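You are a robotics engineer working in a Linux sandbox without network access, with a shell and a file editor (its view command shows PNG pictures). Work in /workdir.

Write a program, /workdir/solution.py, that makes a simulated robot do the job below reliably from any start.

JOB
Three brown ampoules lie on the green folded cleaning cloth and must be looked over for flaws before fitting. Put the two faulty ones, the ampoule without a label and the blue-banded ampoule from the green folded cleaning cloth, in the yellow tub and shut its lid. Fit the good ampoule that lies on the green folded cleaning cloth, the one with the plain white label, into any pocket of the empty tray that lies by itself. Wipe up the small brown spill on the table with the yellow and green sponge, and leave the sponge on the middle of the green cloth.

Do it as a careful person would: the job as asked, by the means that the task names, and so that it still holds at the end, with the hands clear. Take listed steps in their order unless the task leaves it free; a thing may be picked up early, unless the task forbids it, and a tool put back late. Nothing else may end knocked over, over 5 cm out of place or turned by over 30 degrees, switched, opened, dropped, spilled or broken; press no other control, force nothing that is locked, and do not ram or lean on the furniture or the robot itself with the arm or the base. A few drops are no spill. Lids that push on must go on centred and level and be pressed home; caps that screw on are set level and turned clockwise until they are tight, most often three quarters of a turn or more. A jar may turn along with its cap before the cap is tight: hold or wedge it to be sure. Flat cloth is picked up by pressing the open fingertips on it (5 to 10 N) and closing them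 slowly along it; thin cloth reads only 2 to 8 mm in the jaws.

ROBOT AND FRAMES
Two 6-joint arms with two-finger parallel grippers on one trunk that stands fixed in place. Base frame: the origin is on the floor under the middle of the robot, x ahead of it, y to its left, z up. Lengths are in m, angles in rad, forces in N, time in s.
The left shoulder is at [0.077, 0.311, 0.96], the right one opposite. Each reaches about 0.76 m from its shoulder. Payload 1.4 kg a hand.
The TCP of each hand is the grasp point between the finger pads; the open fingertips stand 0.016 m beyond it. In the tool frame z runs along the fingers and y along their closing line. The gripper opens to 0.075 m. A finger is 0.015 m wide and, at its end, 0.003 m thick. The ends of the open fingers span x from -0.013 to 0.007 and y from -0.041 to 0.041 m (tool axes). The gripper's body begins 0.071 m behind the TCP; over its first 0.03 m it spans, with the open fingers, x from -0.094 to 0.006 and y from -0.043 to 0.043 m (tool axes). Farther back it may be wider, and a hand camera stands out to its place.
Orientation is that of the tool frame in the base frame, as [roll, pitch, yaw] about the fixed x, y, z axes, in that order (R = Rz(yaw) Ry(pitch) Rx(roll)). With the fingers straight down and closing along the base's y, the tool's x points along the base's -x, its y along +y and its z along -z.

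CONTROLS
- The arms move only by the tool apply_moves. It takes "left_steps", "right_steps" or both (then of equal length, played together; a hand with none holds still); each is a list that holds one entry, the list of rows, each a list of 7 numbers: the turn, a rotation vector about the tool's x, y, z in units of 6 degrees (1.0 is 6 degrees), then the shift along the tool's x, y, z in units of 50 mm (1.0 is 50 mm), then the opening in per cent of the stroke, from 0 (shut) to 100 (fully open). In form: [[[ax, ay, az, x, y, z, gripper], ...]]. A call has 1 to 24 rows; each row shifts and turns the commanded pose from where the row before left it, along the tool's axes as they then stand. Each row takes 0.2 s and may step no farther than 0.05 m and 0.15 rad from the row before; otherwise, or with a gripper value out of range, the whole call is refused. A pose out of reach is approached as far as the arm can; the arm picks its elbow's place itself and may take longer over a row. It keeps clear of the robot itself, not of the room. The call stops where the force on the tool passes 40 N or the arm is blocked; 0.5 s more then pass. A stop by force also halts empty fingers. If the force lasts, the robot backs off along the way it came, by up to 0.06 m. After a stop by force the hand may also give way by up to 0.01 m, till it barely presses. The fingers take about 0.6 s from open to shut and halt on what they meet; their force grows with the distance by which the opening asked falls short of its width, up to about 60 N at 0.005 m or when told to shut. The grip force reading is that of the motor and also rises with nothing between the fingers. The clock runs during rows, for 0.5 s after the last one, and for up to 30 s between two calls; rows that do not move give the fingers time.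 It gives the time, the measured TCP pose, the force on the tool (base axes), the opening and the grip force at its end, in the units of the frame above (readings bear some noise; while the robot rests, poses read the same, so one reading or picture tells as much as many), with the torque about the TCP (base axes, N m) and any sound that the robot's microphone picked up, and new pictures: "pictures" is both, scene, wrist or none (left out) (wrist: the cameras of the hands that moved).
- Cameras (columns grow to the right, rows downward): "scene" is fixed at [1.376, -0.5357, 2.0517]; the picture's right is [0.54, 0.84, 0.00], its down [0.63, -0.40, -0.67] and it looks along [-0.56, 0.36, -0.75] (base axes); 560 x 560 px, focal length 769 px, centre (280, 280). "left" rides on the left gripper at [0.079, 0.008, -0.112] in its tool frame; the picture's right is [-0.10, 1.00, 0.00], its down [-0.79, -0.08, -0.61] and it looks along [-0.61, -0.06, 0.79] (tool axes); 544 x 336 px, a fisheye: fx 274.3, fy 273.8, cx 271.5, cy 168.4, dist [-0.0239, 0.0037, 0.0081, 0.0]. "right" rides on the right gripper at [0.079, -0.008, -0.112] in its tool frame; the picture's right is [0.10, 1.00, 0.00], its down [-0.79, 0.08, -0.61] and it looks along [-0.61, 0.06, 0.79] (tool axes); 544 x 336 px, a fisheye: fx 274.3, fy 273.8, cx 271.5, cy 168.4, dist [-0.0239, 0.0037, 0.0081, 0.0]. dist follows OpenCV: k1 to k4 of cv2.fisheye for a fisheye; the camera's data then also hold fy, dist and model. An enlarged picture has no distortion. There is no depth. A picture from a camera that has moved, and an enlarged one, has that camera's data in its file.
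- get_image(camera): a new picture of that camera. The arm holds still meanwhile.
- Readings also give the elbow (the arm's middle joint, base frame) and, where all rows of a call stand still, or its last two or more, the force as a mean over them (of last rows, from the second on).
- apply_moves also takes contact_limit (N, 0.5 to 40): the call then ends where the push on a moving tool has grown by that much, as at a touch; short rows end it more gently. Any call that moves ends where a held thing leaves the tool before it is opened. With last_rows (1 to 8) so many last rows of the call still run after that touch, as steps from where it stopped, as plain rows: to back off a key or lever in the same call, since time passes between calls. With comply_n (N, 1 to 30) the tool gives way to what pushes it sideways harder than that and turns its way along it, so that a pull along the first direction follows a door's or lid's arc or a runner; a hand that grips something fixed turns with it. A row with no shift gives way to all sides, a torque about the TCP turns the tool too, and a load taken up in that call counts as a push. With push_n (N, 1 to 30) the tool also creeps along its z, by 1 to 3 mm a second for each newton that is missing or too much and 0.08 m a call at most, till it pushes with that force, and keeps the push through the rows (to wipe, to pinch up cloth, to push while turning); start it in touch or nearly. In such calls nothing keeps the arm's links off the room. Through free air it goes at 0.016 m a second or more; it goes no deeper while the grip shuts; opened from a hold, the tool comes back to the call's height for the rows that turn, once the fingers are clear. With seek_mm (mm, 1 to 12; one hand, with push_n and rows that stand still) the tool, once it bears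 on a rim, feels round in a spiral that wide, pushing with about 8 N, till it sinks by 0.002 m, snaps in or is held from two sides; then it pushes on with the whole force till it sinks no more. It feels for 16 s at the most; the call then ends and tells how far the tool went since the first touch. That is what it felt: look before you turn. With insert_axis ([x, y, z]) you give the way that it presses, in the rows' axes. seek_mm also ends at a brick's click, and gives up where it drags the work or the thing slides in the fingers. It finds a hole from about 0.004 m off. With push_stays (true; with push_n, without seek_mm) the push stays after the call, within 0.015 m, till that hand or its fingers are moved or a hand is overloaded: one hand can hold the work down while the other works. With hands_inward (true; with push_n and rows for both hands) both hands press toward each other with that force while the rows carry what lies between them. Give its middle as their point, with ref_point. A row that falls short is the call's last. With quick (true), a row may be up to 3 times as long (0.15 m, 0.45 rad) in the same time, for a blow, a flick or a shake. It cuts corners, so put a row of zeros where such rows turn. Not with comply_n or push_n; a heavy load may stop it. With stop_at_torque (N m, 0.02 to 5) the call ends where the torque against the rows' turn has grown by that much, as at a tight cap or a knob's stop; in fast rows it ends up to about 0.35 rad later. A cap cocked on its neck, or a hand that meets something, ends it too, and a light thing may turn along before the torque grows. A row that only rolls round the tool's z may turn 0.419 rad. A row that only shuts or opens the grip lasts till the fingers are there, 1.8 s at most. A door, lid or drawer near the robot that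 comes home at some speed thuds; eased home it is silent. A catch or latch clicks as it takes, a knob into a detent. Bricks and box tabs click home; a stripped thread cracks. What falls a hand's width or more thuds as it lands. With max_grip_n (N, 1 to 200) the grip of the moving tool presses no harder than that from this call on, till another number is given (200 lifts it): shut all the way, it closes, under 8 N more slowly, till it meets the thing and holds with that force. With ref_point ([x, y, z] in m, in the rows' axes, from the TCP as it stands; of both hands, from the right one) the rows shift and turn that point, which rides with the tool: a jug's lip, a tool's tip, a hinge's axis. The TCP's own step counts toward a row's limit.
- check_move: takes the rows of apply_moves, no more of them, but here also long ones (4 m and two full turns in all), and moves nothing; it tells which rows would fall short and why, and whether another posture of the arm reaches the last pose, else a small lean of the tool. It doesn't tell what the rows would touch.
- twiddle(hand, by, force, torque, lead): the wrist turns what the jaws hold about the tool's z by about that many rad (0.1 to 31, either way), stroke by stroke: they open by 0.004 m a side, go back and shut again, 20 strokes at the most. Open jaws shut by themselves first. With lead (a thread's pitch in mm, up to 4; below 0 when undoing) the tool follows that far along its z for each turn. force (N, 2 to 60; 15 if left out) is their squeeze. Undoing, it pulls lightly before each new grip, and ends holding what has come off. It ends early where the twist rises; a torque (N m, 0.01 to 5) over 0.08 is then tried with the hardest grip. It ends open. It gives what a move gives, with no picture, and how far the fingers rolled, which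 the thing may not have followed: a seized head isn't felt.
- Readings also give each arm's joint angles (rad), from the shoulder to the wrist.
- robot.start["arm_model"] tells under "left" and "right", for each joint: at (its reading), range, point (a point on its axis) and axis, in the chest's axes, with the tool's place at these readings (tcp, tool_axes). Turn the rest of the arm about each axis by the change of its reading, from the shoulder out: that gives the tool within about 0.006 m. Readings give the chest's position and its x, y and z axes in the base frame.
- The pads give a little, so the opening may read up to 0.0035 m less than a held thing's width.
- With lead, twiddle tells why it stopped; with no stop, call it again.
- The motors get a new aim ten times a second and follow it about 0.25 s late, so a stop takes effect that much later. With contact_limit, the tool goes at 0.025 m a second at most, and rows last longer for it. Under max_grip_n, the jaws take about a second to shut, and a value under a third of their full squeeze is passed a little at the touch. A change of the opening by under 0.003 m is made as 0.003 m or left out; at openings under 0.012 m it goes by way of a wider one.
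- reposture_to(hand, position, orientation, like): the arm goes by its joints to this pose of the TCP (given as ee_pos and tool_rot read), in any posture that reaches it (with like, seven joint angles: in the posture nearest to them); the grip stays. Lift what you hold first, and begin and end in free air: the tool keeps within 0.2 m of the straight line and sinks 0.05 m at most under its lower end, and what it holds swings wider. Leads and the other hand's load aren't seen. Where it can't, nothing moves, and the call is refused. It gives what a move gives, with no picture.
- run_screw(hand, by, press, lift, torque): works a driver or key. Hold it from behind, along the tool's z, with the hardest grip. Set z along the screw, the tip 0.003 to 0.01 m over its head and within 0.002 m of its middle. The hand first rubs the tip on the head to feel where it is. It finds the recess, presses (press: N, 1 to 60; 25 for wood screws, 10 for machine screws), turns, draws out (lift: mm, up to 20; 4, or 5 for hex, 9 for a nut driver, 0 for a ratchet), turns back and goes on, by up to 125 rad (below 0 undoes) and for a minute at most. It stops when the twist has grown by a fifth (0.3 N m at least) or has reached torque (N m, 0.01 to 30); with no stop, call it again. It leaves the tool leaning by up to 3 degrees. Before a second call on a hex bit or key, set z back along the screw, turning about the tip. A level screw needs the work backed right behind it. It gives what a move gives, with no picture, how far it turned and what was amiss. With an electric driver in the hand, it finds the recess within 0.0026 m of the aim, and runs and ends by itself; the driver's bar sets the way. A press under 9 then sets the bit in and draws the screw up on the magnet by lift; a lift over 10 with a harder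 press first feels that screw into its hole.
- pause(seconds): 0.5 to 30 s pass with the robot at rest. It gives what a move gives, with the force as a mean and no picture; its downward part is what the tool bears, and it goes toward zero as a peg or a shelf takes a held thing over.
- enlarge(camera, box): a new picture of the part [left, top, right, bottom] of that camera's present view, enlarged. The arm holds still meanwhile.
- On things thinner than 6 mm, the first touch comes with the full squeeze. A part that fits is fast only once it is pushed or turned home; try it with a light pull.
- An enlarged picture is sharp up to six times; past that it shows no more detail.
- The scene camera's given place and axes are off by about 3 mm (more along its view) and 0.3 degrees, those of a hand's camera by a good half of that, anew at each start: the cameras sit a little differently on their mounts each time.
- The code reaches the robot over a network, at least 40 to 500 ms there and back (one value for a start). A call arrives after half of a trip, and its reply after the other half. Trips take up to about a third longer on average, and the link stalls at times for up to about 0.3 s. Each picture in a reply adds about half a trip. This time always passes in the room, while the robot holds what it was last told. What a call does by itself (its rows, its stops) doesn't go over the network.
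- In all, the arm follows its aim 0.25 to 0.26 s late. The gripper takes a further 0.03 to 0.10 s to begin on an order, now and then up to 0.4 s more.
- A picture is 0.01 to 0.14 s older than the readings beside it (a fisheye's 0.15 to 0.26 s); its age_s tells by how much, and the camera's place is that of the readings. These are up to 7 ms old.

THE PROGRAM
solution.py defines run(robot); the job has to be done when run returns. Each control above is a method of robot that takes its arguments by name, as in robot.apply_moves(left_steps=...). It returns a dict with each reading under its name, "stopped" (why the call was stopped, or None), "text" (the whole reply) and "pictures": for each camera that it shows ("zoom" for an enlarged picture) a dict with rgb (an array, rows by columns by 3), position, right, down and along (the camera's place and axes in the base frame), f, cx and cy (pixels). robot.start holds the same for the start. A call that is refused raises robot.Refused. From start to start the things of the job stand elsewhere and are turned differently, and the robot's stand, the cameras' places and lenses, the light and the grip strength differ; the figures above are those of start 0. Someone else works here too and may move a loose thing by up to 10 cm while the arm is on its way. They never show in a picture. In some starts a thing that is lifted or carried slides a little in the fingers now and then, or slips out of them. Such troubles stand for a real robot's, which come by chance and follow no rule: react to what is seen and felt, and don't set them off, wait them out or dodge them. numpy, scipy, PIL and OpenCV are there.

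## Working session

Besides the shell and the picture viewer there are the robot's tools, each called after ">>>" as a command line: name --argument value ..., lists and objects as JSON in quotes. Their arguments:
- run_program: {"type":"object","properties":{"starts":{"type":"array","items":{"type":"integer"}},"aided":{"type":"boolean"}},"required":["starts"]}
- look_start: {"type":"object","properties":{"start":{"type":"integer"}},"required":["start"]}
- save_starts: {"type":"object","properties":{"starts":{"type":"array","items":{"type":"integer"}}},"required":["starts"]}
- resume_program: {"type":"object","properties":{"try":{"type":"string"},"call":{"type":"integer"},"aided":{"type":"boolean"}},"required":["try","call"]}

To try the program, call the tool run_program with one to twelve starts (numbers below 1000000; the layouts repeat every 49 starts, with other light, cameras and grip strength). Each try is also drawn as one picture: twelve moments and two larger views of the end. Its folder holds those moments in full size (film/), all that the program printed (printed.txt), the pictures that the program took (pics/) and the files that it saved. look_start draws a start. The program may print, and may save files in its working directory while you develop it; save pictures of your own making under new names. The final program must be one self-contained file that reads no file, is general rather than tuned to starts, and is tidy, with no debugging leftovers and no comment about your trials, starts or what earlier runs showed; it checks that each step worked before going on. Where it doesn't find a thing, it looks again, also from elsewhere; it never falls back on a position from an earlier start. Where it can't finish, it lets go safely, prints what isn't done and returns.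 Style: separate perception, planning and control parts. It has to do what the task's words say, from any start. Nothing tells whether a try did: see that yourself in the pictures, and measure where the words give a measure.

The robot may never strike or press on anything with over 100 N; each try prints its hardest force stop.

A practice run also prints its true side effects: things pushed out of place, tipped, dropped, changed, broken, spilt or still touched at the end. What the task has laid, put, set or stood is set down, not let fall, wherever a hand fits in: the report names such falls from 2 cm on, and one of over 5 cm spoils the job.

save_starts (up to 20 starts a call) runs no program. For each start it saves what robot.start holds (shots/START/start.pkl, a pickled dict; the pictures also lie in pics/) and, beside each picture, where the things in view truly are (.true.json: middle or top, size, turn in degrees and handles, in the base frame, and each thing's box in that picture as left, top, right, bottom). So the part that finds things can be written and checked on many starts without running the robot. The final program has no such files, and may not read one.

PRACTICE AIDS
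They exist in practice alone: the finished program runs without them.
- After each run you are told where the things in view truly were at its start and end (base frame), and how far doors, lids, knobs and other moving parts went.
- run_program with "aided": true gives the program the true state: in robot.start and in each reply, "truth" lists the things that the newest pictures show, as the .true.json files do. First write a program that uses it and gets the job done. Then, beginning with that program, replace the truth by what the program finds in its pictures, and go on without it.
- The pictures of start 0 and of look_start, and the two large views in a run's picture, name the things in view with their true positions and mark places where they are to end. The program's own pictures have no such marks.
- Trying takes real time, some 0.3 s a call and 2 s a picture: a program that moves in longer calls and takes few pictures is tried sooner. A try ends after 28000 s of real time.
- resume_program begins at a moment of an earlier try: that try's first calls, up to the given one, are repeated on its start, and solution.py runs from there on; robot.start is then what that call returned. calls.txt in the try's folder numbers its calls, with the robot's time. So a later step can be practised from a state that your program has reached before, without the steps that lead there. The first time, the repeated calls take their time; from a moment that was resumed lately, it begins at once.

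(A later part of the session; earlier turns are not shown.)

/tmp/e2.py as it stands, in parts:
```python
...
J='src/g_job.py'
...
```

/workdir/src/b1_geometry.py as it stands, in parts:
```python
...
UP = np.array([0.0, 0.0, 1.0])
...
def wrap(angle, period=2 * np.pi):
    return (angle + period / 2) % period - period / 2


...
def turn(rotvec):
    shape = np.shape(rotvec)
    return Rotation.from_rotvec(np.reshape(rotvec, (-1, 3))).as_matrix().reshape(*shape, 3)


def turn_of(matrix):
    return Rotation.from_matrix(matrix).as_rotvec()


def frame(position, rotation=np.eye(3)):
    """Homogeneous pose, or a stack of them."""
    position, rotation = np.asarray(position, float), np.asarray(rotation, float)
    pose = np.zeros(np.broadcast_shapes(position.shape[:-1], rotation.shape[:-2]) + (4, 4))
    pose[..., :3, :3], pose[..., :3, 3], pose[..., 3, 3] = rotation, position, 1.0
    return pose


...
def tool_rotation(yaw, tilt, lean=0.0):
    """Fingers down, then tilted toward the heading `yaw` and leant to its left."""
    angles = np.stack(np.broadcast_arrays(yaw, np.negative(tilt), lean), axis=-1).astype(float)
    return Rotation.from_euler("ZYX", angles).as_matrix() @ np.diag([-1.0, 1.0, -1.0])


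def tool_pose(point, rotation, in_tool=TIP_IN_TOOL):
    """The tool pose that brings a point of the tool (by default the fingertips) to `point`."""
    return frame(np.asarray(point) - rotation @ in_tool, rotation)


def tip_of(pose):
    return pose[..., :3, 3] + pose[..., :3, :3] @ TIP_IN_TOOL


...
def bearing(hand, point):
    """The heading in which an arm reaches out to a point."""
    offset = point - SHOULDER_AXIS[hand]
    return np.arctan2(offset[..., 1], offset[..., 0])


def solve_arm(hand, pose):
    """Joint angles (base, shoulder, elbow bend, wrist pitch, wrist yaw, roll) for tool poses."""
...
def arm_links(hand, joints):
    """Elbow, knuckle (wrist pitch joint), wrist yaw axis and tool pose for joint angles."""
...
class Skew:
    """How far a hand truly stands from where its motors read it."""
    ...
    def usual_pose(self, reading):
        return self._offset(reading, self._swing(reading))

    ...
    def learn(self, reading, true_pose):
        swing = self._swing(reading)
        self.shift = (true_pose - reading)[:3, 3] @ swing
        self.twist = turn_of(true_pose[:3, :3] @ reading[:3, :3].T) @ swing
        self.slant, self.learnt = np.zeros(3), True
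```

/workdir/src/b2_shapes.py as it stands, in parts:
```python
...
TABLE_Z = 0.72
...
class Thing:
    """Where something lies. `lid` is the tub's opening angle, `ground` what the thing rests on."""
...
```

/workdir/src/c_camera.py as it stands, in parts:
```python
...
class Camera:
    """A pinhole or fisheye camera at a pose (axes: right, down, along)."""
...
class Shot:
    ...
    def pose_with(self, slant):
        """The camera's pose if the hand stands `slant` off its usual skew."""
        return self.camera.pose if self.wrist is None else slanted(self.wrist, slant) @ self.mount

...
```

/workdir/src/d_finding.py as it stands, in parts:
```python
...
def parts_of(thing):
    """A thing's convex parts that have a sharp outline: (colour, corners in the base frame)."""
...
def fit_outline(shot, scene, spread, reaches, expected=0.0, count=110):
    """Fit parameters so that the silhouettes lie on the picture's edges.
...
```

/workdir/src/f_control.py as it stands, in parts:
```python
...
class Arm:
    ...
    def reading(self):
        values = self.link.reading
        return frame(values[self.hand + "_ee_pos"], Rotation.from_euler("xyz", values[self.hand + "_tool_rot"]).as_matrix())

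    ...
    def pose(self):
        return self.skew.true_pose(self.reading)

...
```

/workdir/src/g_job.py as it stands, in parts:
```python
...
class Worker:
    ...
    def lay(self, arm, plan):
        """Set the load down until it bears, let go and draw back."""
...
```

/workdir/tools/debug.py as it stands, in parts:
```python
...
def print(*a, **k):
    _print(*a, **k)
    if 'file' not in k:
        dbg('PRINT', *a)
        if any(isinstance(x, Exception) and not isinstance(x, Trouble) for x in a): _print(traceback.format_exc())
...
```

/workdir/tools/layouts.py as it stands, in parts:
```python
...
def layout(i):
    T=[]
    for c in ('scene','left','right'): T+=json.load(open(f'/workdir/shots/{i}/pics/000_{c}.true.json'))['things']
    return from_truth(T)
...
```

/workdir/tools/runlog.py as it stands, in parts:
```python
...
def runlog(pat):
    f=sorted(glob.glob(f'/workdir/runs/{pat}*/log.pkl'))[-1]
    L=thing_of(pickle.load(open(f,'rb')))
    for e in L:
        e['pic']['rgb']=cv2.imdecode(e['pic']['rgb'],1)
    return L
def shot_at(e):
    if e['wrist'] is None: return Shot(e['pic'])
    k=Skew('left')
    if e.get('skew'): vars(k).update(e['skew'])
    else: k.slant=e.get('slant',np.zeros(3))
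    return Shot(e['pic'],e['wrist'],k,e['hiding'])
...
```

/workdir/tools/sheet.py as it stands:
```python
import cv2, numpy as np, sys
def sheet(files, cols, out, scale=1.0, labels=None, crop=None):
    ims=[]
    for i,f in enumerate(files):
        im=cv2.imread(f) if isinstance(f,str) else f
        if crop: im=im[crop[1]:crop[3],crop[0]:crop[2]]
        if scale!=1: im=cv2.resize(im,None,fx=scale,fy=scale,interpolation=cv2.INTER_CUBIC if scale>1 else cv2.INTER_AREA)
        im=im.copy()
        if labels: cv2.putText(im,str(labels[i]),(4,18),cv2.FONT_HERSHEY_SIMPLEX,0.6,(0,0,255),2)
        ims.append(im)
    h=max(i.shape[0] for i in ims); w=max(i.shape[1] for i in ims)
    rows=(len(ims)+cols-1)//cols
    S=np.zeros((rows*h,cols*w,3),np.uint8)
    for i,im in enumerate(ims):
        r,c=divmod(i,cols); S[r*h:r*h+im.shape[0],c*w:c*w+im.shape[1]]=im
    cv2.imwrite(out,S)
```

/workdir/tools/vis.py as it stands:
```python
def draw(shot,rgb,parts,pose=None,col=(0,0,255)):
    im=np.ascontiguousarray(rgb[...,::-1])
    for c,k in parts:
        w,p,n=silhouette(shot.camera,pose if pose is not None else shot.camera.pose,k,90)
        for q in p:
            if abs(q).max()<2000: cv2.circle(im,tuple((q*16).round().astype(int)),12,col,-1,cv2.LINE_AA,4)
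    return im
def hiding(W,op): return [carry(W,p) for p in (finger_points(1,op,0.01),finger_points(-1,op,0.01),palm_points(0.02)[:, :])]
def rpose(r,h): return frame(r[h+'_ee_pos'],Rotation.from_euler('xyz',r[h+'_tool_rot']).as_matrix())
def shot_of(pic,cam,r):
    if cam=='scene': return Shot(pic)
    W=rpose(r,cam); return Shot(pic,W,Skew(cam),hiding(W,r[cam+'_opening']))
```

View /tmp/v.png

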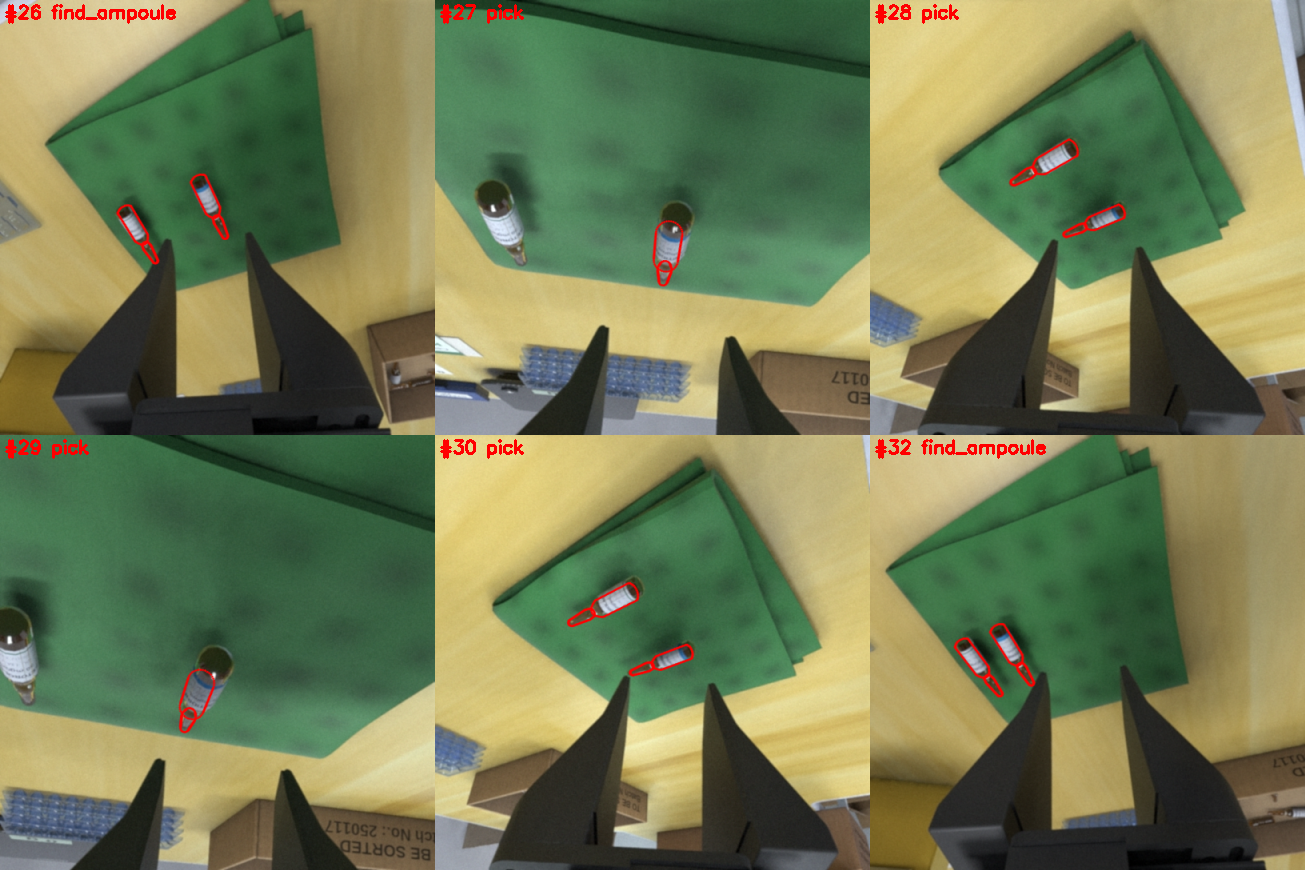

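```bash
cd /workdir && cat tools/runlog.py tools/layouts.py; ls -d runs/*/log.pkl | wc -l; ls -d runs/*/log.pkl | sed 's/runs\///; s/\/log.pkl//' | tr '\n' ' '; cat src/b2_shapes.py | head -60
```

```text
def thing_of(v):
    if isinstance(v,tuple) and len(v)==6 and isinstance(v[0],str) and v[0]=='Thing': return Thing(*v[1:])
    if isinstance(v,dict): return {k:thing_of(x) for k,x in v.items()}
    if isinstance(v,(list,tuple)): return type(v)(thing_of(x) for x in v)
    return v
def runlog(pat):
    f=sorted(glob.glob(f'/workdir/runs/{pat}*/log.pkl'))[-1]
    L=thing_of(pickle.load(open(f,'rb')))
    for e in L:
        e['pic']['rgb']=cv2.imdecode(e['pic']['rgb'],1)
    return L
def shot_at(e):
    if e['wrist'] is None: return Shot(e['pic'])
    k=Skew('left')
    if e.get('skew'): vars(k).update(e['skew'])
    else: k.slant=e.get('slant',np.zeros(3))
    return Shot(e['pic'],e['wrist'],k,e['hiding'])
def bgr(e): return np.ascontiguousarray(e['pic']['rgb'][...,::-1])
import json,numpy as np,glob
def layout(i):
    T=[]
    for c in ('scene','left','right'): T+=json.load(open(f'/workdir/shots/{i}/pics/000_{c}.true.json'))['things']
    return from_truth(T)
def from_truth(T):
    g=lambda n,k=None:next((x for x in T if x['name']==n and (k is None or k in x)),None)
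    L={}
    lid=g('reject tub lid')
    if lid:
        a=np.array(lid['axis']); back=np.array([a[1],-a[0]]); back/=np.linalg.norm(back)
        t=g('yellow reject tub','top'); c=g('yellow reject tub','centre')
        xy=np.array(t['top'][:2]) if t else np.array(c['centre'][:2]) if c else np.array(lid['pivot'][:2])-0.045*back
        L['tub']=(xy[0],xy[1],np.arctan2(back[1],back[0])); L['lid']=lid
    c=g('folded cleaning cloth')
    if c: L['cloth']=np.array(c['centre'][:2]); 
    t=g('empty ampoule tray','centre') or g('empty ampoule tray','top')
    if t: L['tray']=np.array((t.get('centre') or t['top'])[:2])
    s=g('sponge')
    if s:
        k=np.array(s['corners']); e=max((k[1]-k[0],k[2]-k[1]),key=lambda v:np.linalg.norm(v[:2])); L['sponge']=(s['centre'][0],s['centre'][1],np.arctan2(e[1],e[0])); L['sponge_raw']=s
    return L
54
006_start2 007_start12 008_start12 008_start5 009_start12 010_start13 011_start39 012_start39 013_start13 013_start23 013_start39 014_start13 014_start39 015_start27 015_start32 016_start39 018_start49 018_start62 018_start72 018_start88 019_start111 019_start117 019_start49 020_start166 020_start55 020_start58 020_start91 020_start93 020_start98 021_start111 021_start55 021_start98 022_start166 022_start55 022_start91 022_start93 022_start98 023_start157 023_start158 023_start165 023_start172 023_start181 023_start188 024_start34 025_start181 025_start188 026_start157 026_start188 027_start157 027_start181 027_start188 027_start205 027_start218 027_start234 

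# =============================================================================
# Shapes of the gripper and of the things (own axes, z = 0 where a thing rests)
# =============================================================================

TABLE_Z = 0.72
CLOTH_HALF, CLOTH_HEIGHT = (0.081, 0.082), 0.020
SPONGE_HALF, SPONGE_HEIGHT = (0.045, 0.030), 0.032
TRAY_HALF, TRAY_HEIGHT, TRAY_SKIRT = (0.030, 0.071), 0.007, 0.002      # x runs along the pockets, foot end first
POCKETS = (np.arange(10) - 4.5) * 0.013
SEATED_HEIGHT = 0.006
TUB_HALF, TUB_HEIGHT, TUB_WALL = (0.0425, 0.055), 0.095, 0.003      # x points at the hinge
HINGE = np.array([0.045, 0.0, TUB_HEIGHT])
LID_LENGTH, LID_HALF_WIDTH, LID_THICKNESS, TAB_LENGTH, TAB_HALF_WIDTH = 0.088, 0.056, 0.004, 0.100, 0.015
AMPOULE_RADIUS = 0.0052                               # x runs from foot to tip; profiles are (x, radius)
AMPOULE_FOOT = np.array([[-25, 3.6], [-23.9, 4.95], [-20.2, 4.95]]) / 1000
AMPOULE_BODY = np.array([[-25, 3.6], [-23.9, 5.0], [0.0, 5.1], [2.3, 4.1], [4.7, 2.5]]) / 1000
AMPOULE_HEAD = np.array([[6.2, 2.4], [9.8, 3.1], [23.8, 1.9], [25, 0.9]]) / 1000
FINGER_SECTIONS = np.array([[16, -6, 2.5], [0, -20, 5.0], [-8, -28, 6.5], [-35, -54, 19], [-42, -66, 22.5],
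                            [-52, -96, 27], [-64, -96, 27]]) / 1000      # (z, back edge x, thickness)
FINGER_FRONT = 0.006
HOUSING_IN_TOOL, HOUSING_RADIUS = np.array([0.085, 0.0, -0.12]), 0.027      # of the hand's camera


@dataclass(frozen=True)
class Thing:
    """Where something lies. `lid` is the tub's opening angle, `ground` what the thing rests on."""
    kind: str
    position: np.ndarray
    yaw: float = 0.0
    lid: float = 0.0
    ground: str = "table"

    @property
    def pose(self):
        return frame(self.position, turn(self.yaw * UP))


def lattice(*axes):
    return np.stack(np.meshgrid(*axes, indexing="ij"), axis=-1).reshape(-1, len(axes)).astype(float)


def span(low, high, spacing):
    return np.linspace(low, high, int(np.ceil(abs(high - low) / spacing)) + 1)


def sheet_of(half, z, spacing, inset=0.0):
    """Points that fill a level rectangle."""
    return lattice(*(span(inset - h, h - inset, spacing) for h in half), [z])


def rim_of(half, z, spacing, outset=0.0):
    """Points along the border of a level rectangle."""
    points = sheet_of(half, z, spacing, -outset)
    return points[np.any(np.abs(points[:, :2]) > np.add(half, outset - 1e-6), axis=1)]


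def block(half, low, high, bevel=0.0):
    """Corners of an upright block with bevelled upright edges."""
```

```bash
cd /workdir && cat > /tmp/skewdata.py <<'E'
exec(open('/workdir/tools/lib.py').read())
import os,re
out=[]
runs=[os.path.dirname(f).split('/')[-1] for f in sorted(glob.glob('/workdir/runs/*/log.pkl'))]
runs=[r for r in runs if int(r[:3])>=18]
part=int(sys.argv[1])
for r in runs[part::2]:
    n=int(r.split('start')[1]); lay=layout(n%49); L=runlog(r)
    trayyaw=[t for c in ('scene','left','right') for t in json.load(open(f'/workdir/shots/{n%49}/pics/000_{c}.true.json'))['things'] if t['name']=='empty ampoule tray']
    ty=wrap(np.radians(trayyaw[0].get('yaw',90)+90),np.pi) if trayyaw else 0
    for i,e in enumerate(L):
        if e['wrist'] is None: continue
        for things,res in e.get('fits',[])[-1:]:
            fitted,q,sl=res
            good=[t for t,qq in zip(fitted,q) if t.kind in ('tray','tub') and t.kind in lay and np.max(qq)>0.55]
            if not good: continue
            s=shot_at(e); pose=s.pose_with(sl)
            true=[Thing('tray',np.append(lay['tray'],TABLE_Z),ty+ (t.yaw-wrap(t.yaw,np.pi))) if t.kind=='tray' else Thing('tub',np.append(lay['tub'][:2],TABLE_Z),lay['tub'][2],t.lid) for t in good]
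            if np.linalg.norm(true[0].position-good[0].position)>0.05 or abs(wrap(true[0].yaw-good[0].yaw))>0.3: continue
            cam0=true[0].pose@np.linalg.inv(good[0].pose)@pose
            def scene(v): return frame(cam0[:3,3]+v[:3],turn(v[3:6])@cam0[:3,:3]),[p for t in true for p in parts_of(t)[:1]]
            s.camera.pose=cam0
            v,c=fit_outline(s,scene,[0.02]*3+[0.06]*3,(0.006,0.004,0.002,0.0012))
            cam=scene(v)[0]
            mount=np.linalg.inv(e['wrist'])@Camera(e['pic']).pose
            hand='left' if mount[1,3]>0 else 'right'
            out.append(dict(run=r,i=i,hand=hand,reading=e['wrist'],true=cam@np.linalg.inv(mount),kinds=[t.kind for t in true],q=c,zoom=e['pic'].get('model')!='fisheye',tag=e['tag'],at=true[0].position))
pickle.dump(out,open(f'/tmp/skew{part}.pkl','wb')); print(len(out))
E
(python3 /tmp/skewdata.py 0 & python3 /tmp/skewdata.py 1; wait) 2>&1 | tail
```

```text
451
482
```

```bash
cd /workdir && cat > /tmp/skewfit.py <<'E'
exec(open('/workdir/tools/lib.py').read())
D=pickle.load(open('/tmp/skew0.pkl','rb'))+pickle.load(open('/tmp/skew1.pkl','rb'))
D=[d for d in D if d['q'].min()>0.6]
G={}
for d in D:
    d['q6']=solve_arm(d['hand'],d['reading'])
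    d['err']=np.concatenate([(d['true']-d['reading'])[:3,3],turn_of(d['true'][:3,:3]@d['reading'][:3,:3].T)])
    G.setdefault((int(d['run'].split('start')[1]),d['hand']),[]).append(d)
def jac(hand,q):
    P=arm_links(hand,q)[3]; J=[]
    for k in range(6):
        Q=arm_links(hand,q+1e-4*np.eye(6)[k])[3]
        J.append(np.concatenate([(Q-P)[:3,3],turn_of(Q[:3,:3]@P[:3,:3].T)])/1e-4)
    return np.array(J).T
if __name__=='__main__':
  for key in [(188,'right'),(157,'right'),(181,'left')]:
    print(key)
    for d in G[key][:45]:
        sw=turn(bearing(d['hand'],d['reading'][:3,3])*UP)
        print(d['run'][:3],d['i'],d['kinds'],'Z' if d['zoom'] else ' ',d['q'].round(2),'q',d['q6'].round(2),'err',(d['err'][:3]@sw*1000).round(0),(d['err'][3:]@sw*1000).round(0),'dq',(1000*wrap(solve_arm(d['hand'],d['true'])-d['q6'])).round(0))
E
python3 /tmp/skewfit.py | cut -c1-190 | awk 'NR<=75'
```

```text
(188, 'right')
023 4 ['tray']   [1.] q [0.69 0.42 1.44 0.92 0.   0.02] err [-19. -18.  -2.] [  5.  96. -42.] dq [-54.  24. -15.  87.   2. -12.]
023 13 ['tub']   [0.86] q [0.41 0.58 0.98 0.93 0.03 0.  ] err [-14. -11.  -4.] [ 26. 125. -45.] dq [ -32.   76. -125.  175.   16.   20.]
023 14 ['tray']   [1.] q [ 0.93  0.86  1.08  0.78 -0.08 -0.05] err [-25. -25.   2.] [ 38. 100. -18.] dq [-68.  -3.   1. 100.  44. -45.]
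023 26 ['tray']   [0.99] q [ 0.9   0.84  1.12  0.72 -0.   -0.08] err [-23. -22.  -1.] [ 19. 115. -34.] dq [-56.  27. -42. 131.  20. -19.]
023 71 ['tub']   [0.95] q [ 0.03  0.78  0.86  0.88  0.09 -0.  ] err [-9. -3.  1.] [  3. 147. -36.] dq [  -6.  152. -296.  288.  -10.   28.]
023 72 ['tray']   [1.] q [ 0.29  0.24  1.95  0.46 -0.02  0.01] err [-14. -21.  -0.] [ 13. 123. -36.] dq [-76.  55. -74. 142.  16. -37.]
023 77 ['tub']   [0.93] q [-0.01  0.79  0.89  0.86  0.03  0.  ] err [-7. -4. -1.] [ 12. 143. -29.] dq [ -12.  153. -285.  274.    5.   19.]
023 78 ['tray']   [0.98] q [ 0.35  0.24  1.95  0.45 -0.06  0.03] err [-15. -23.   1.] [ 11. 127. -37.] dq [-80.  53. -76. 148.  18. -40.]
027 4 ['tray']   [0.99] q [0.69 0.43 1.43 0.93 0.   0.02] err [-18. -18.  -2.] [  5. 100. -43.] dq [-54.  30. -25.  95.   3. -11.]
027 5 ['tray'] Z [0.99] q [0.69 0.43 1.43 0.93 0.   0.02] err [-18. -17.   1.] [ -2. 108. -48.] dq [-49.  35. -42. 115.  -5.  -1.]
027 9 ['tray']   [1.] q [0.68 0.35 1.56 0.79 0.   0.01] err [-18. -18.  -3.] [ 12. 112. -45.] dq [-56.  42. -44. 114.  10.  -9.]
027 10 ['tray'] Z [1.] q [0.68 0.35 1.56 0.79 0.   0.01] err [-18. -17.  -1.] [  8. 114. -48.] dq [-53.  40. -47. 121.   5.  -5.]
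027 11 ['tub']   [0.87] q [ 0.46  0.6   0.95  0.91 -0.01 -0.02] err [-16.  -8.  -6.] [ 19. 119. -46.] dq [-23.  61. -98. 157.   8.  27.]
027 22 ['tub']   [0.72] q [ 0.41  0.7   0.77  1.   -0.01 -0.02] err [-15.  -7.  -7.] [ 26. 122. -65.] dq [ -22.   84. -138.  177.    8.   49.]
027 24 ['tub']   [0.74] q [ 0.42  0.69  0.78  1.   -0.03 -0.02] err [-14.  -8.  -7.] [ 26. 124. -65.] dq [ -24.   92. -151.  184.   10.   47.]
027 83 ['tub']   [0.93] q [ 0.04  0.82  0.81  0.92  0.   -0.02] err [-15.  -2.  -2.] [ 11. 137. -62.] dq [  -7.  104. -194.  228.   -5.   56.]
027 84 ['tray']   [0.99] q [ 0.37  0.26  1.88  0.52 -0.02  0.02] err [-15. -12.  -2.] [  9. 108. -52.] dq [-45.  43. -50. 115.   6.   8.]
027 93 ['tray']   [0.97] q [ 0.33  0.12  1.8   0.74 -0.    0.  ] err [-14.  -9.  -4.] [ 10. 107. -47.] dq [-36.  49. -43. 101.   6.  12.]
027 99 ['tub']   [0.97] q [ 0.71  0.82  0.76  1.08 -0.01 -0.01] err [-14.  -6.  -1.] [  7. 116. -74.] dq [ -18.   88. -152.  181.   -3.   56.]
027 102 ['tray']   [0.99] q [ 0.32  0.12  1.78  0.74  0.01 -0.  ] err [-14.  -9.  -3.] [  9. 108. -48.] dq [-34.  49. -46. 105.   4.  15.]
027 108 ['tray', 'tub']   [0.99 0.74] q [ 0.71  0.62  1.15  0.81 -0.01 -0.01] err [-16. -18.  -6.] [ 24. 127. -33.] dq [-49.  67. -94. 154.  25. -10.]
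027 111 ['tray']   [0.98] q [ 0.33  0.11  1.8   0.74 -0.01  0.01] err [-14. -11.  -4.] [ 10. 107. -54.] dq [-42.  48. -42. 102.   6.  13.]
027 119 ['tray']   [0.97] q [ 0.34  0.11  1.8   0.75 -0.01  0.01] err [-14. -11.  -4.] [ 10. 106. -54.] dq [-43.  48. -41.  99.   6.  12.]
027 125 ['tray', 'tub']   [0.99 0.69] q [ 0.72  0.62  1.16  0.8  -0.02 -0.01] err [-16. -18.  -6.] [ 26. 130. -33.] dq [ -50.   72. -103.  162.   27.  -10.]
027 128 ['tray']   [0.99] q [ 0.33  0.11  1.8   0.74 -0.    0.  ] err [-14.  -9.  -4.] [ 11. 109. -47.] dq [-36.  50. -44. 103.   7.  13.]
027 136 ['tray']   [0.96] q [ 0.33  0.13  1.79  0.74 -0.01  0.01] err [-14.  -9.  -4.] [ 10. 107. -47.] dq [-36.  50. -43. 100.   7.  12.]
027 142 ['tub']   [0.99] q [ 0.72  0.82  0.77  1.07 -0.02 -0.01] err [-15.  -7.  -1.] [  7. 115. -70.] dq [ -19.   81. -139.  174.   -2.   52.]
027 145 ['tray']   [0.99] q [0.33 0.11 1.78 0.76 0.   0.01] err [-14.  -9.  -3.] [ 10. 109. -47.] dq [-36.  50. -45. 105.   5.  13.]
025 4 ['tray']   [1.] q [0.69 0.43 1.43 0.93 0.   0.01] err [-18. -18.  -2.] [  4.  98. -43.] dq [-54.  27. -20.  91.   2. -11.]
025 5 ['tray'] Z [1.] q [0.69 0.43 1.43 0.93 0.   0.01] err [-18. -17.   1.] [ -1. 110. -48.] dq [-49.  36. -44. 118.  -4.  -1.]
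025 9 ['tray']   [0.98] q [0.67 0.35 1.56 0.78 0.01 0.01] err [-17. -17.  -3.] [ 13. 114. -46.] dq [-55.  44. -47. 117.  10.  -8.]
025 10 ['tray'] Z [1.] q [0.67 0.35 1.56 0.78 0.01 0.01] err [-18. -17.  -2.] [  9. 113. -47.] dq [-52.  40. -45. 118.   6.  -4.]
025 11 ['tub']   [0.83] q [ 0.45  0.64  0.89  0.93 -0.01 -0.02] err [-15. -11.  -6.] [ 25. 119. -39.] dq [ -30.   70. -115.  165.   19.   18.]
025 31 ['tray']   [1.] q [ 0.74  0.59  1.37  0.72 -0.03  0.  ] err [-19. -21.  -2.] [  4. 115. -45.] dq [-53.  39. -52. 128.   4.  -7.]
025 33 ['tray']   [0.99] q [ 0.74  0.58  1.42  0.67 -0.01 -0.01] err [-19. -20.  -4.] [  5. 118. -43.] dq [-52.  42. -51. 127.   4.  -8.]
025 34 ['tray']   [0.98] q [ 0.7   0.72  1.31  0.67 -0.07  0.66] err [-17. -16.  -2.] [  7. 115. -42.] dq [-41.  44. -67. 138.   0.   1.]
025 38 ['tub']   [0.85] q [ 0.62  0.4   1.35  0.96  0.09 -0.89] err [-16. -15.  -0.] [  4. 131. -51.] dq [-41.  62. -90. 158.   7.  11.]
026 6 ['tray']   [0.99] q [0.68 0.63 1.36 0.81 0.   0.01] err [-19. -18.  -2.] [ -9.  83. -45.] dq [-43.  12.  -1.  72. -11.   1.]
026 7 ['tray'] Z [1.] q [0.68 0.63 1.36 0.81 0.   0.01] err [-18. -18.  -0.] [-11.  95. -49.] dq [-42.  22. -25.  97. -13.   6.]
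026 11 ['tray']   [0.98] q [0.67 0.55 1.48 0.67 0.01 0.02] err [-18. -17.  -4.] [  8. 103. -45.] dq [-49.  35. -37. 106.   6.  -4.]
026 12 ['tray'] Z [1.] q [0.67 0.55 1.48 0.67 0.01 0.02] err [-18. -17.  -2.] [  4. 108. -47.] dq [-47.  37. -45. 116.   0.   0.]
026 13 ['tub']   [0.78] q [ 0.43  0.61  0.71  1.14  0.   -0.03] err [-18.  -7.  -4.] [ 16. 116. -48.] dq [ -19.   63. -109.  163.    3.   32.]
026 31 ['tray']   [1.] q [ 0.73  0.59  1.37  0.71 -0.01 -0.01] err [-19. -19.  -2.] [  9. 117. -42.] dq [-51.  41. -57. 133.   8.  -8.]
026 33 ['tray']   [1.] q [ 0.74  0.58  1.41  0.69 -0.   -0.01] err [-20. -20.  -4.] [  8. 113. -43.] dq [-54.  37. -42. 119.   7. -10.]
026 34 ['tray']   [0.99] q [ 0.7   0.73  1.29  0.69 -0.06  0.64] err [-17. -15.  -2.] [  8. 113. -38.] dq [-38.  41. -63. 134.   2.  -0.]
(157, 'right')
026 1 ['tray']   [0.99] q [0.6  0.39 1.75 0.54 0.01 0.02] err [-12. -15.  -2.] [ 12.  85. -13.] dq [-48.  33. -41.  93.  16. -32.]
026 2 ['tray'] Z [1.] q [0.6  0.39 1.75 0.54 0.01 0.02] err [-12. -15.  -1.] [ 12.  91. -13.] dq [-48.  38. -51. 105.  15. -33.]
026 6 ['tray']   [1.] q [ 0.6   0.26  1.67  0.77 -0.01  0.02] err [-12. -14.  -1.] [ 12.  92. -15.] dq [-46.  41. -49. 100.  15. -30.]
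026 7 ['tray'] Z [1.] q [ 0.6   0.26  1.67  0.77 -0.01  0.02] err [-12. -13.   0.] [  7.  92. -16.] dq [-42.  39. -48. 102.   9. -25.]
026 8 ['tub']   [0.72] q [ 0.35  0.83  0.52  1.25 -0.02  0.02] err [-12.  -5.   1.] [16. 98. -5.] dq [ -15.  117. -229.  210.   17.   -6.]
026 24 ['tray']   [1.] q [ 0.63  0.31  1.62  0.78 -0.01  0.04] err [-15. -15.  -0.] [ 7. 93. -9.] dq [-47.  31. -38. 100.  11. -37.]
027 1 ['tray']   [0.99] q [0.59 0.39 1.75 0.54 0.01 0.02] err [-12. -14.  -2.] [ 12.  85. -12.] dq [-47.  33. -41.  93.  15. -32.]
027 2 ['tray'] Z [0.99] q [0.59 0.39 1.75 0.54 0.01 0.02] err [-12. -15.  -1.] [ 11.  90. -13.] dq [-47.  37. -49. 103.  14. -32.]
027 6 ['tray']   [0.99] q [ 0.6   0.26  1.67  0.77 -0.01  0.01] err [-12. -13.  -0.] [ 11.  90. -15.] dq [-45.  37. -44.  97.  14. -28.]
027 7 ['tray'] Z [1.] q [ 0.6   0.26  1.67  0.77 -0.01  0.01] err [-13. -13.   0.] [  7.  90. -15.] dq [-42.  35. -44.  99.   9. -25.]
027 8 ['tub']   [0.75] q [ 0.35  0.59  0.96  0.92 -0.02  0.02] err [-11.  -4.  -2.] [ 14.  94. -10.] dq [ -13.   57. -103.  140.   14.    2.]
027 33 ['tub']   [0.71] q [ 0.35  0.57  0.96  0.93 -0.01  0.02] err [-6. -8. -2.] [ 24. 115. -18.] dq [ -25.  107. -189.  196.   23.    2.]
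027 56 ['tray']   [1.] q [ 0.2   0.23  1.93  0.53 -0.03  0.05] err [-12.  -1.   1.] [ 15.  85. -24.] dq [-13.  30. -42.  98.  13.  14.]
023 1 ['tray']   [0.98] q [0.59 0.4  1.74 0.55 0.01 0.01] err [-12. -15.  -2.] [ 12.  82. -13.] dq [-48.  32. -37.  89.  15. -32.]
023 5 ['tub']   [0.72] q [0.32 0.77 0.6  1.22 0.01 0.01] err [-12.  -7.   2.] [ 23. 101.  -9.] dq [ -24.  109. -211.  203.   25.   -8.]
023 48 ['tub']   [0.94] q [0.05 0.6  1.13 0.88 0.01 0.01] err [-5. -5.  2.] [ 31. 106.   9.] dq [ -23.   88. -157.  176.   36.  -25.]
023 49 ['tray']   [1.] q [ 0.18  0.22  1.95  0.51 -0.06  0.03] err [-8. -6.  1.] [ 15.  90. -14.] dq [-30.  43. -63. 109.  18. -12.]
(181, 'left')
025 4 ['tray']   [0.99] q [-0.93  0.59  1.19  1.   -0.01 -0.  ] err [-4.  4.  0.] [52. 29. 35.] dq [ -9.  12. -17.  35.  56. -38.]
025 5 ['tray'] Z [1.] q [-0.93  0.59  1.19  1.   -0.01 -0.  ] err [-4.  4.  1.] [51. 35. 36.] dq [-10.  19. -32.  50.  56. -40.]
025 9 ['tray']   [1.] q [-0.48  0.49  1.57  0.69 -0.06  0.03] err [-3.  8.  8.] [42. 33. 38.] dq [  3.   2. -36.  65.  47. -28.]
025 11 ['tray']   [1.] q [-0.94  0.58  1.22  0.96 -0.05  0.03] err [-4.  5. -0.] [48. 35. 37.] dq [ -6.  17. -26.  42.  54. -36.]
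025 13 ['tray']   [0.95] q [-0.99  0.84  1.22  0.58  0.26 -0.93] err [-3.  9. -2.] [31. 29. 34.] dq [  8.  22. -34.  47.  36. -18.]
025 14 ['tray'] Z [0.99] q [-0.99  0.84  1.22  0.58  0.26 -0.93] err [-2. 10. -3.] [20. 35. 32.] dq [ 14.  28. -46.  56.  23. -14.]
025 16 ['tray'] Z [1.] q [-1.01  0.86  1.27  0.5   0.3  -0.94] err [-3. 12. -3.] [21. 33. 34.] dq [ 17.  26. -40.  52.  23. -13.]
025 18 ['tray'] Z [1.] q [-1.02  0.87  1.26  0.51  0.32 -0.95] err [-2. 12. -3.] [21. 32. 35.] dq [ 16.  26. -43.  54.  24. -14.]
025 20 ['tray'] Z [0.97] q [-1.02  0.88  1.28  0.47  0.32 -0.95] err [-1. 11. -2.] [21. 31. 41.] dq [ 15.  30. -52.  61.  25. -21.]
025 22 ['tray'] Z [1.] q [-1.01  0.87  1.25  0.53  0.28 -0.94] err [ 1. 10. -3.] [22. 35. 52.] dq [ 12.  43. -74.  76.  30. -36.]
```

```bash
cd /workdir && cat > /tmp/skewfit2.py <<'E'
__name__='x'
exec(open('/tmp/skewfit.py').read())
import re
def errof(P,T): return np.concatenate([tip_of(T)-tip_of(P),turn_of(T[:3,:3]@P[:3,:3].T)])
def models(d0):
    h=d0['hand']; k=Skew(h); k.learn(d0['reading'],d0['true'])
    dq=wrap(solve_arm(h,d0['true'])-d0['q6']); tool=np.linalg.inv(d0['reading'])@d0['true']
    J=jac(h,d0['q6']); M={}
    M['swing']=k.usual_pose
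    M['joints']=lambda R: arm_links(h,solve_arm(h,R)+dq)[3]
    M['tool']=lambda R: R@tool
    for name,prior in (('ridge',[.02,.015,.015,.05,.04,.03]),):
        N=np.diag(np.square([.004]*3+[.008]*3)); S=np.diag(np.square(prior))
        dq2=S@J.T@np.linalg.solve(J@S@J.T+N,d0['err'])
        P0=arm_links(h,d0['q6']+dq2)[3]; k2=Skew(h); k2.learn(P0,d0['true'])
        M[name]=lambda R,dq2=dq2,k2=k2: k2.usual_pose(arm_links(h,solve_arm(h,R)+dq2)[3])
    M['none']=lambda R:R
    return M
res={}
first={}
for key,ds in G.items():
    z=[d for d in ds if d['kinds']==['tray'] and np.degrees(np.arccos(-d['reading'][2,2]))<20 and d['reading'][2,3]>0.8]
    if not z: continue
    z.sort(key=lambda d:(not d['zoom'],d['i'])); d0=first[key]=z[0]; M=models(d0)
    seen=[]
    for d in ds:
        if any(np.abs(d['q6']-s).max()<0.1 for s in [d0['q6']]+seen): continue
        seen.append(d['q6'])
        for n,m in M.items(): res.setdefault((d['kinds'][0],n),[]).append(errof(m(d['reading']),d['true']))
for k,v in sorted(res.items()):
    v=np.array(v)*1000; print(k,len(v),'rms',np.sqrt((v**2).mean(0)).round(1),'max',np.abs(v).max(0).round(0))
# far picks
for n,tip,t in ((188,[.451,.191,.754],42),(157,[.471,.185,.754],42),(157,[.46,.133,.754],36),(157,[.443,.12,.754],30)):
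    M=models(first[n,'right']); k=Skew('right'); k.learn(first[n,'right']['reading'],first[n,'right']['true'])
    R=k.reading(tool_pose(tip,tool_rotation(np.radians(20),np.radians(t))))
    print(n,t,solve_arm('right',R).round(2),{a:(1000*(tip_of(m(R))-tip)).round(0).tolist() for a,m in M.items()})
E
python3 /tmp/skewfit2.py
```

```text
('tray', 'joints') 219 rms [ 5.   4.7  7.4  9.2 14.4 12.6] max [26. 12. 23. 35. 44. 59.]
('tray', 'none') 219 rms [ 6.7  8.6  5.9 32.  41.6 35.6] max [ 22.  36.  14.  73. 121.  81.]
('tray', 'ridge') 219 rms [ 4.7  5.   6.2  9.2 14.3 12.6] max [26. 15. 15. 33. 44. 59.]
('tray', 'swing') 219 rms [ 4.8  5.5  5.6 11.2 14.1 13.1] max [25. 18. 14. 33. 41. 58.]
('tray', 'tool') 219 rms [ 6.   5.2  5.  18.7 17.8 12.8] max [25. 18. 13. 68. 66. 60.]
('tub', 'joints') 68 rms [ 5.4  8.3  6.  15.2 22.5 18.5] max [25. 21. 20. 49. 60. 75.]
('tub', 'none') 68 rms [ 7.   7.8  5.4 28.  54.3 36.5] max [ 20.  22.  14.  70. 147. 132.]
('tub', 'ridge') 68 rms [ 5.5  7.5  4.5 14.8 22.6 18.5] max [26. 19. 12. 48. 61. 76.]
('tub', 'swing') 68 rms [ 5.4  6.3  4.6 16.6 24.7 19.4] max [25. 18. 11. 42. 67. 87.]
('tub', 'tool') 68 rms [ 6.3  6.1  4.3 18.7 25.8 18.3] max [ 25.  18.  11.  76. 105.  75.]
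188 42 [ 1.01  1.21  0.71  0.23 -0.4   0.48] {'swing': [0.0, 0.0, 0.0], 'joints': [11.0, -10.0, -21.0], 'tool': [-10.0, 5.0, -13.0], 'ridge': [11.0, -6.0, -16.0], 'none': [-3.0, 26.0, 0.0]}
157 42 [ 0.98  1.24  0.65  0.28 -0.41  0.47] {'swing': [0.0, 0.0, 0.0], 'joints': [9.0, -13.0, -17.0], 'tool': [-8.0, 2.0, -7.0], 'ridge': [10.0, -6.0, -12.0], 'none': [-4.0, 19.0, 2.0]}
157 36 [ 0.92  1.07  0.94  0.25 -0.33  0.46] {'swing': [0.0, 0.0, 0.0], 'joints': [7.0, -11.0, -15.0], 'tool': [-8.0, 2.0, -6.0], 'ridge': [8.0, -6.0, -10.0], 'none': [-3.0, 20.0, 2.0]}
157 30 [ 0.91  1.05  0.93  0.38 -0.28  0.48] {'swing': [0.0, 0.0, 0.0], 'joints': [6.0, -11.0, -12.0], 'tool': [-8.0, 2.0, -5.0], 'ridge': [6.0, -6.0, -9.0], 'none': [-3.0, 20.0, 2.0]}
```

```bash
cd /workdir && cat > /tmp/skewfit3.py <<'E'
__name__='x'
exec(open('/tmp/skewfit.py').read())
W=np.array([.002]*3+[.008]*3)
rows=[]
for key,ds in sorted(G.items()):
    seen=[]; use=[]
    for d in ds:
        if d['kinds']!=['tray'] or d['q'].min()<0.9 or any(np.abs(d['q6']-s).max()<0.05 for s in seen): continue
        seen.append(d['q6']); use.append(d)
    if len(use)<5: continue
    J=np.array([jac(key[1],d['q6']) for d in use]); E=np.array([d['err'] for d in use])
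    # extra: mount error in the tool frame
    Mt=[]
    for d in use:
        R=d['reading'][:3,:3]; m=np.zeros((6,6)); m[:3,:3]=R; m[3:,3:]=R; Mt.append(m)
    A=np.concatenate([J*0.05,np.array(Mt)*([.002]*3+[.004]*3)],axis=2)/W[:,None]
    x=np.linalg.solve(A.reshape(-1,12).T@A.reshape(-1,12)+np.eye(12),A.reshape(-1,12).T@(E/W).ravel())
    r=(E/W-A@x)*W*1000
    print(key,len(use),'dq',(x[:6]*50).round(0),'mount',(x[6:]*([2]*3+[4]*3)).round(0),'rms',np.sqrt((r**2).mean(0)).round(1))
E
python3 /tmp/skewfit3.py
```

```text
(49, 'left') 8 dq [ -1. -17.   4.  -2.   3.  18.] mount [ 5. -1. -0. -3. -1.  0.] rms [ 1.8  1.5  4.5  5.4 10.5  7.1]
(55, 'left') 14 dq [ -3. -23.  21. -23.  15.  14.] mount [ 5.  2. -1. -8. -7. -0.] rms [ 4.7  7.   5.1  4.  10.5 11.5]
(58, 'left') 8 dq [ -8. -17.  -1.  -8.   1. -51.] mount [ 6. -3.  1. -6.  0.  0.] rms [ 3.   5.1  2.9  3.4 10.  18.4]
(62, 'left') 13 dq [  6.  -9. -15. -13.  -2. -30.] mount [ 5. -3. -2. -7. -9.  0.] rms [ 7.   2.4  3.9  2.9 12.1 27.4]
(72, 'left') 8 dq [-15.  -8.  -6. -36.  11. -21.] mount [ 5.  1. -2.  1. -1. -0.] rms [10.2  3.   4.4  5.7  8.  16.4]
(88, 'left') 6 dq [ 46.   2.  -4.  46. -12.  31.] mount [ 1. -4.  3. -4.  2.  1.] rms [ 7.5  1.2  4.1  7.  15.4 16. ]
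(88, 'right') 9 dq [-41.   3. -24.  20.  38. -18.] mount [ 0. -0.  1. -0. -1. -0.] rms [ 1.2  1.9  2.7  9.3 13.5  3.1]
(91, 'left') 16 dq [ 14.   5. -20.  45.   8. -52.] mount [ 4. -2. -2. -7. -1.  0.] rms [1.5 1.3 3.8 4.9 8.8 4.3]
(93, 'left') 9 dq [ 19.   5. -30.  57.  -9.   9.] mount [ 1.  0. -1. -4.  0.  0.] rms [ 1.3  1.6  3.4  5.3 10.3  5.2]
(98, 'left') 19 dq [  4. -26.  26. -18.   0.  15.] mount [ 8. -2. -3. -9. -4.  0.] rms [ 1.3  2.   3.7  5.  11.4  5.4]
(111, 'left') 6 dq [ -3. -23.  17. -33.   0.  -6.] mount [ 7.  0. -2. -3. -1. -0.] rms [ 1.2  1.5  3.9  5.5 11.2  4.9]
(117, 'left') 12 dq [ -8. -11.  -3.  19.  43. -29.] mount [ 3.  0. -0. -4. -2. -0.] rms [0.9 1.2 3.6 6.6 8.1 4.8]
(157, 'left') 28 dq [-20. -22.   5. -21.  52. -19.] mount [  8.  -2.  -0. -14.  -5.   0.] rms [ 2.1  3.7  4.4  6.1 13.1  7.7]
(158, 'left') 10 dq [ 17.  -4. -19.  42. -12.  -2.] mount [ 3. -1.  1. -6. -2.  0.] rms [ 1.6  2.2  3.4  5.9 13.5  7.5]
(165, 'left') 7 dq [-13. -41.  32. -34.  11.  22.] mount [ 8. -1.  1. -5. -5.  0.] rms [ 1.5  2.4  2.5  3.8 12.1  7.6]
(166, 'left') 17 dq [  4. -15.   8.   7.  26. -20.] mount [ 6. -3. -2. -9. -5.  0.] rms [ 1.7  1.2  3.4  7.8 15.8  5.7]
(166, 'right') 7 dq [ 12. -52.  68. -69. -24.  80.] mount [ 7. -2. -1. -2. -9.  1.] rms [ 3.   5.   4.2 14.4 11.1  4.5]
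(172, 'left') 9 dq [ 14.  27. -45.  67.  38. -54.] mount [-2. -3.  1. -4. -2.  0.] rms [1.7 3.  3.1 6.4 8.  6.7]
(181, 'left') 28 dq [ 18.  -7. -28.  63.  35. -21.] mount [  5.  -5.   6. -10.   2.   1.] rms [ 4.6  4.1  3.8  4.9  9.3 13.7]
(181, 'right') 13 dq [ 23. -29.  30.   1.  -4.  -2.] mount [-0. -2.  0.  0.  1.  0.] rms [ 5.2  4.1  1.7  5.5  4.4 10.7]
(188, 'left') 24 dq [  4. -33.  29. -26. -18. -26.] mount [ 7. -2. -2. -5. -4.  0.] rms [2.2 3.3 3.7 4.9 9.4 7.8]
(188, 'right') 13 dq [-50.  30. -48. 126.  11.  -7.] mount [ 1. -1.  1. -1.  0.  0.] rms [ 1.8  3.6  2.6  8.6 13.5  8.2]
(205, 'left') 10 dq [  1. -24.  17. -26.   0. -36.] mount [ 6. -2. -1. -8. -1.  0.] rms [ 2.   2.5  4.2  4.2 13.1  6.6]
(218, 'left') 11 dq [ 15.  19. -51.  77.  25.   8.] mount [ 1. -3.  0. -8.  2.  1.] rms [ 3.1  4.1  3.9  5.2 11.  15.5]
(234, 'left') 10 dq [ 18.  13. -33.  62.   4. -36.] mount [ 3. -3. -1. -5. -0.  0.] rms [ 2.5  2.6  5.3  6.9 10.   9.2]
```

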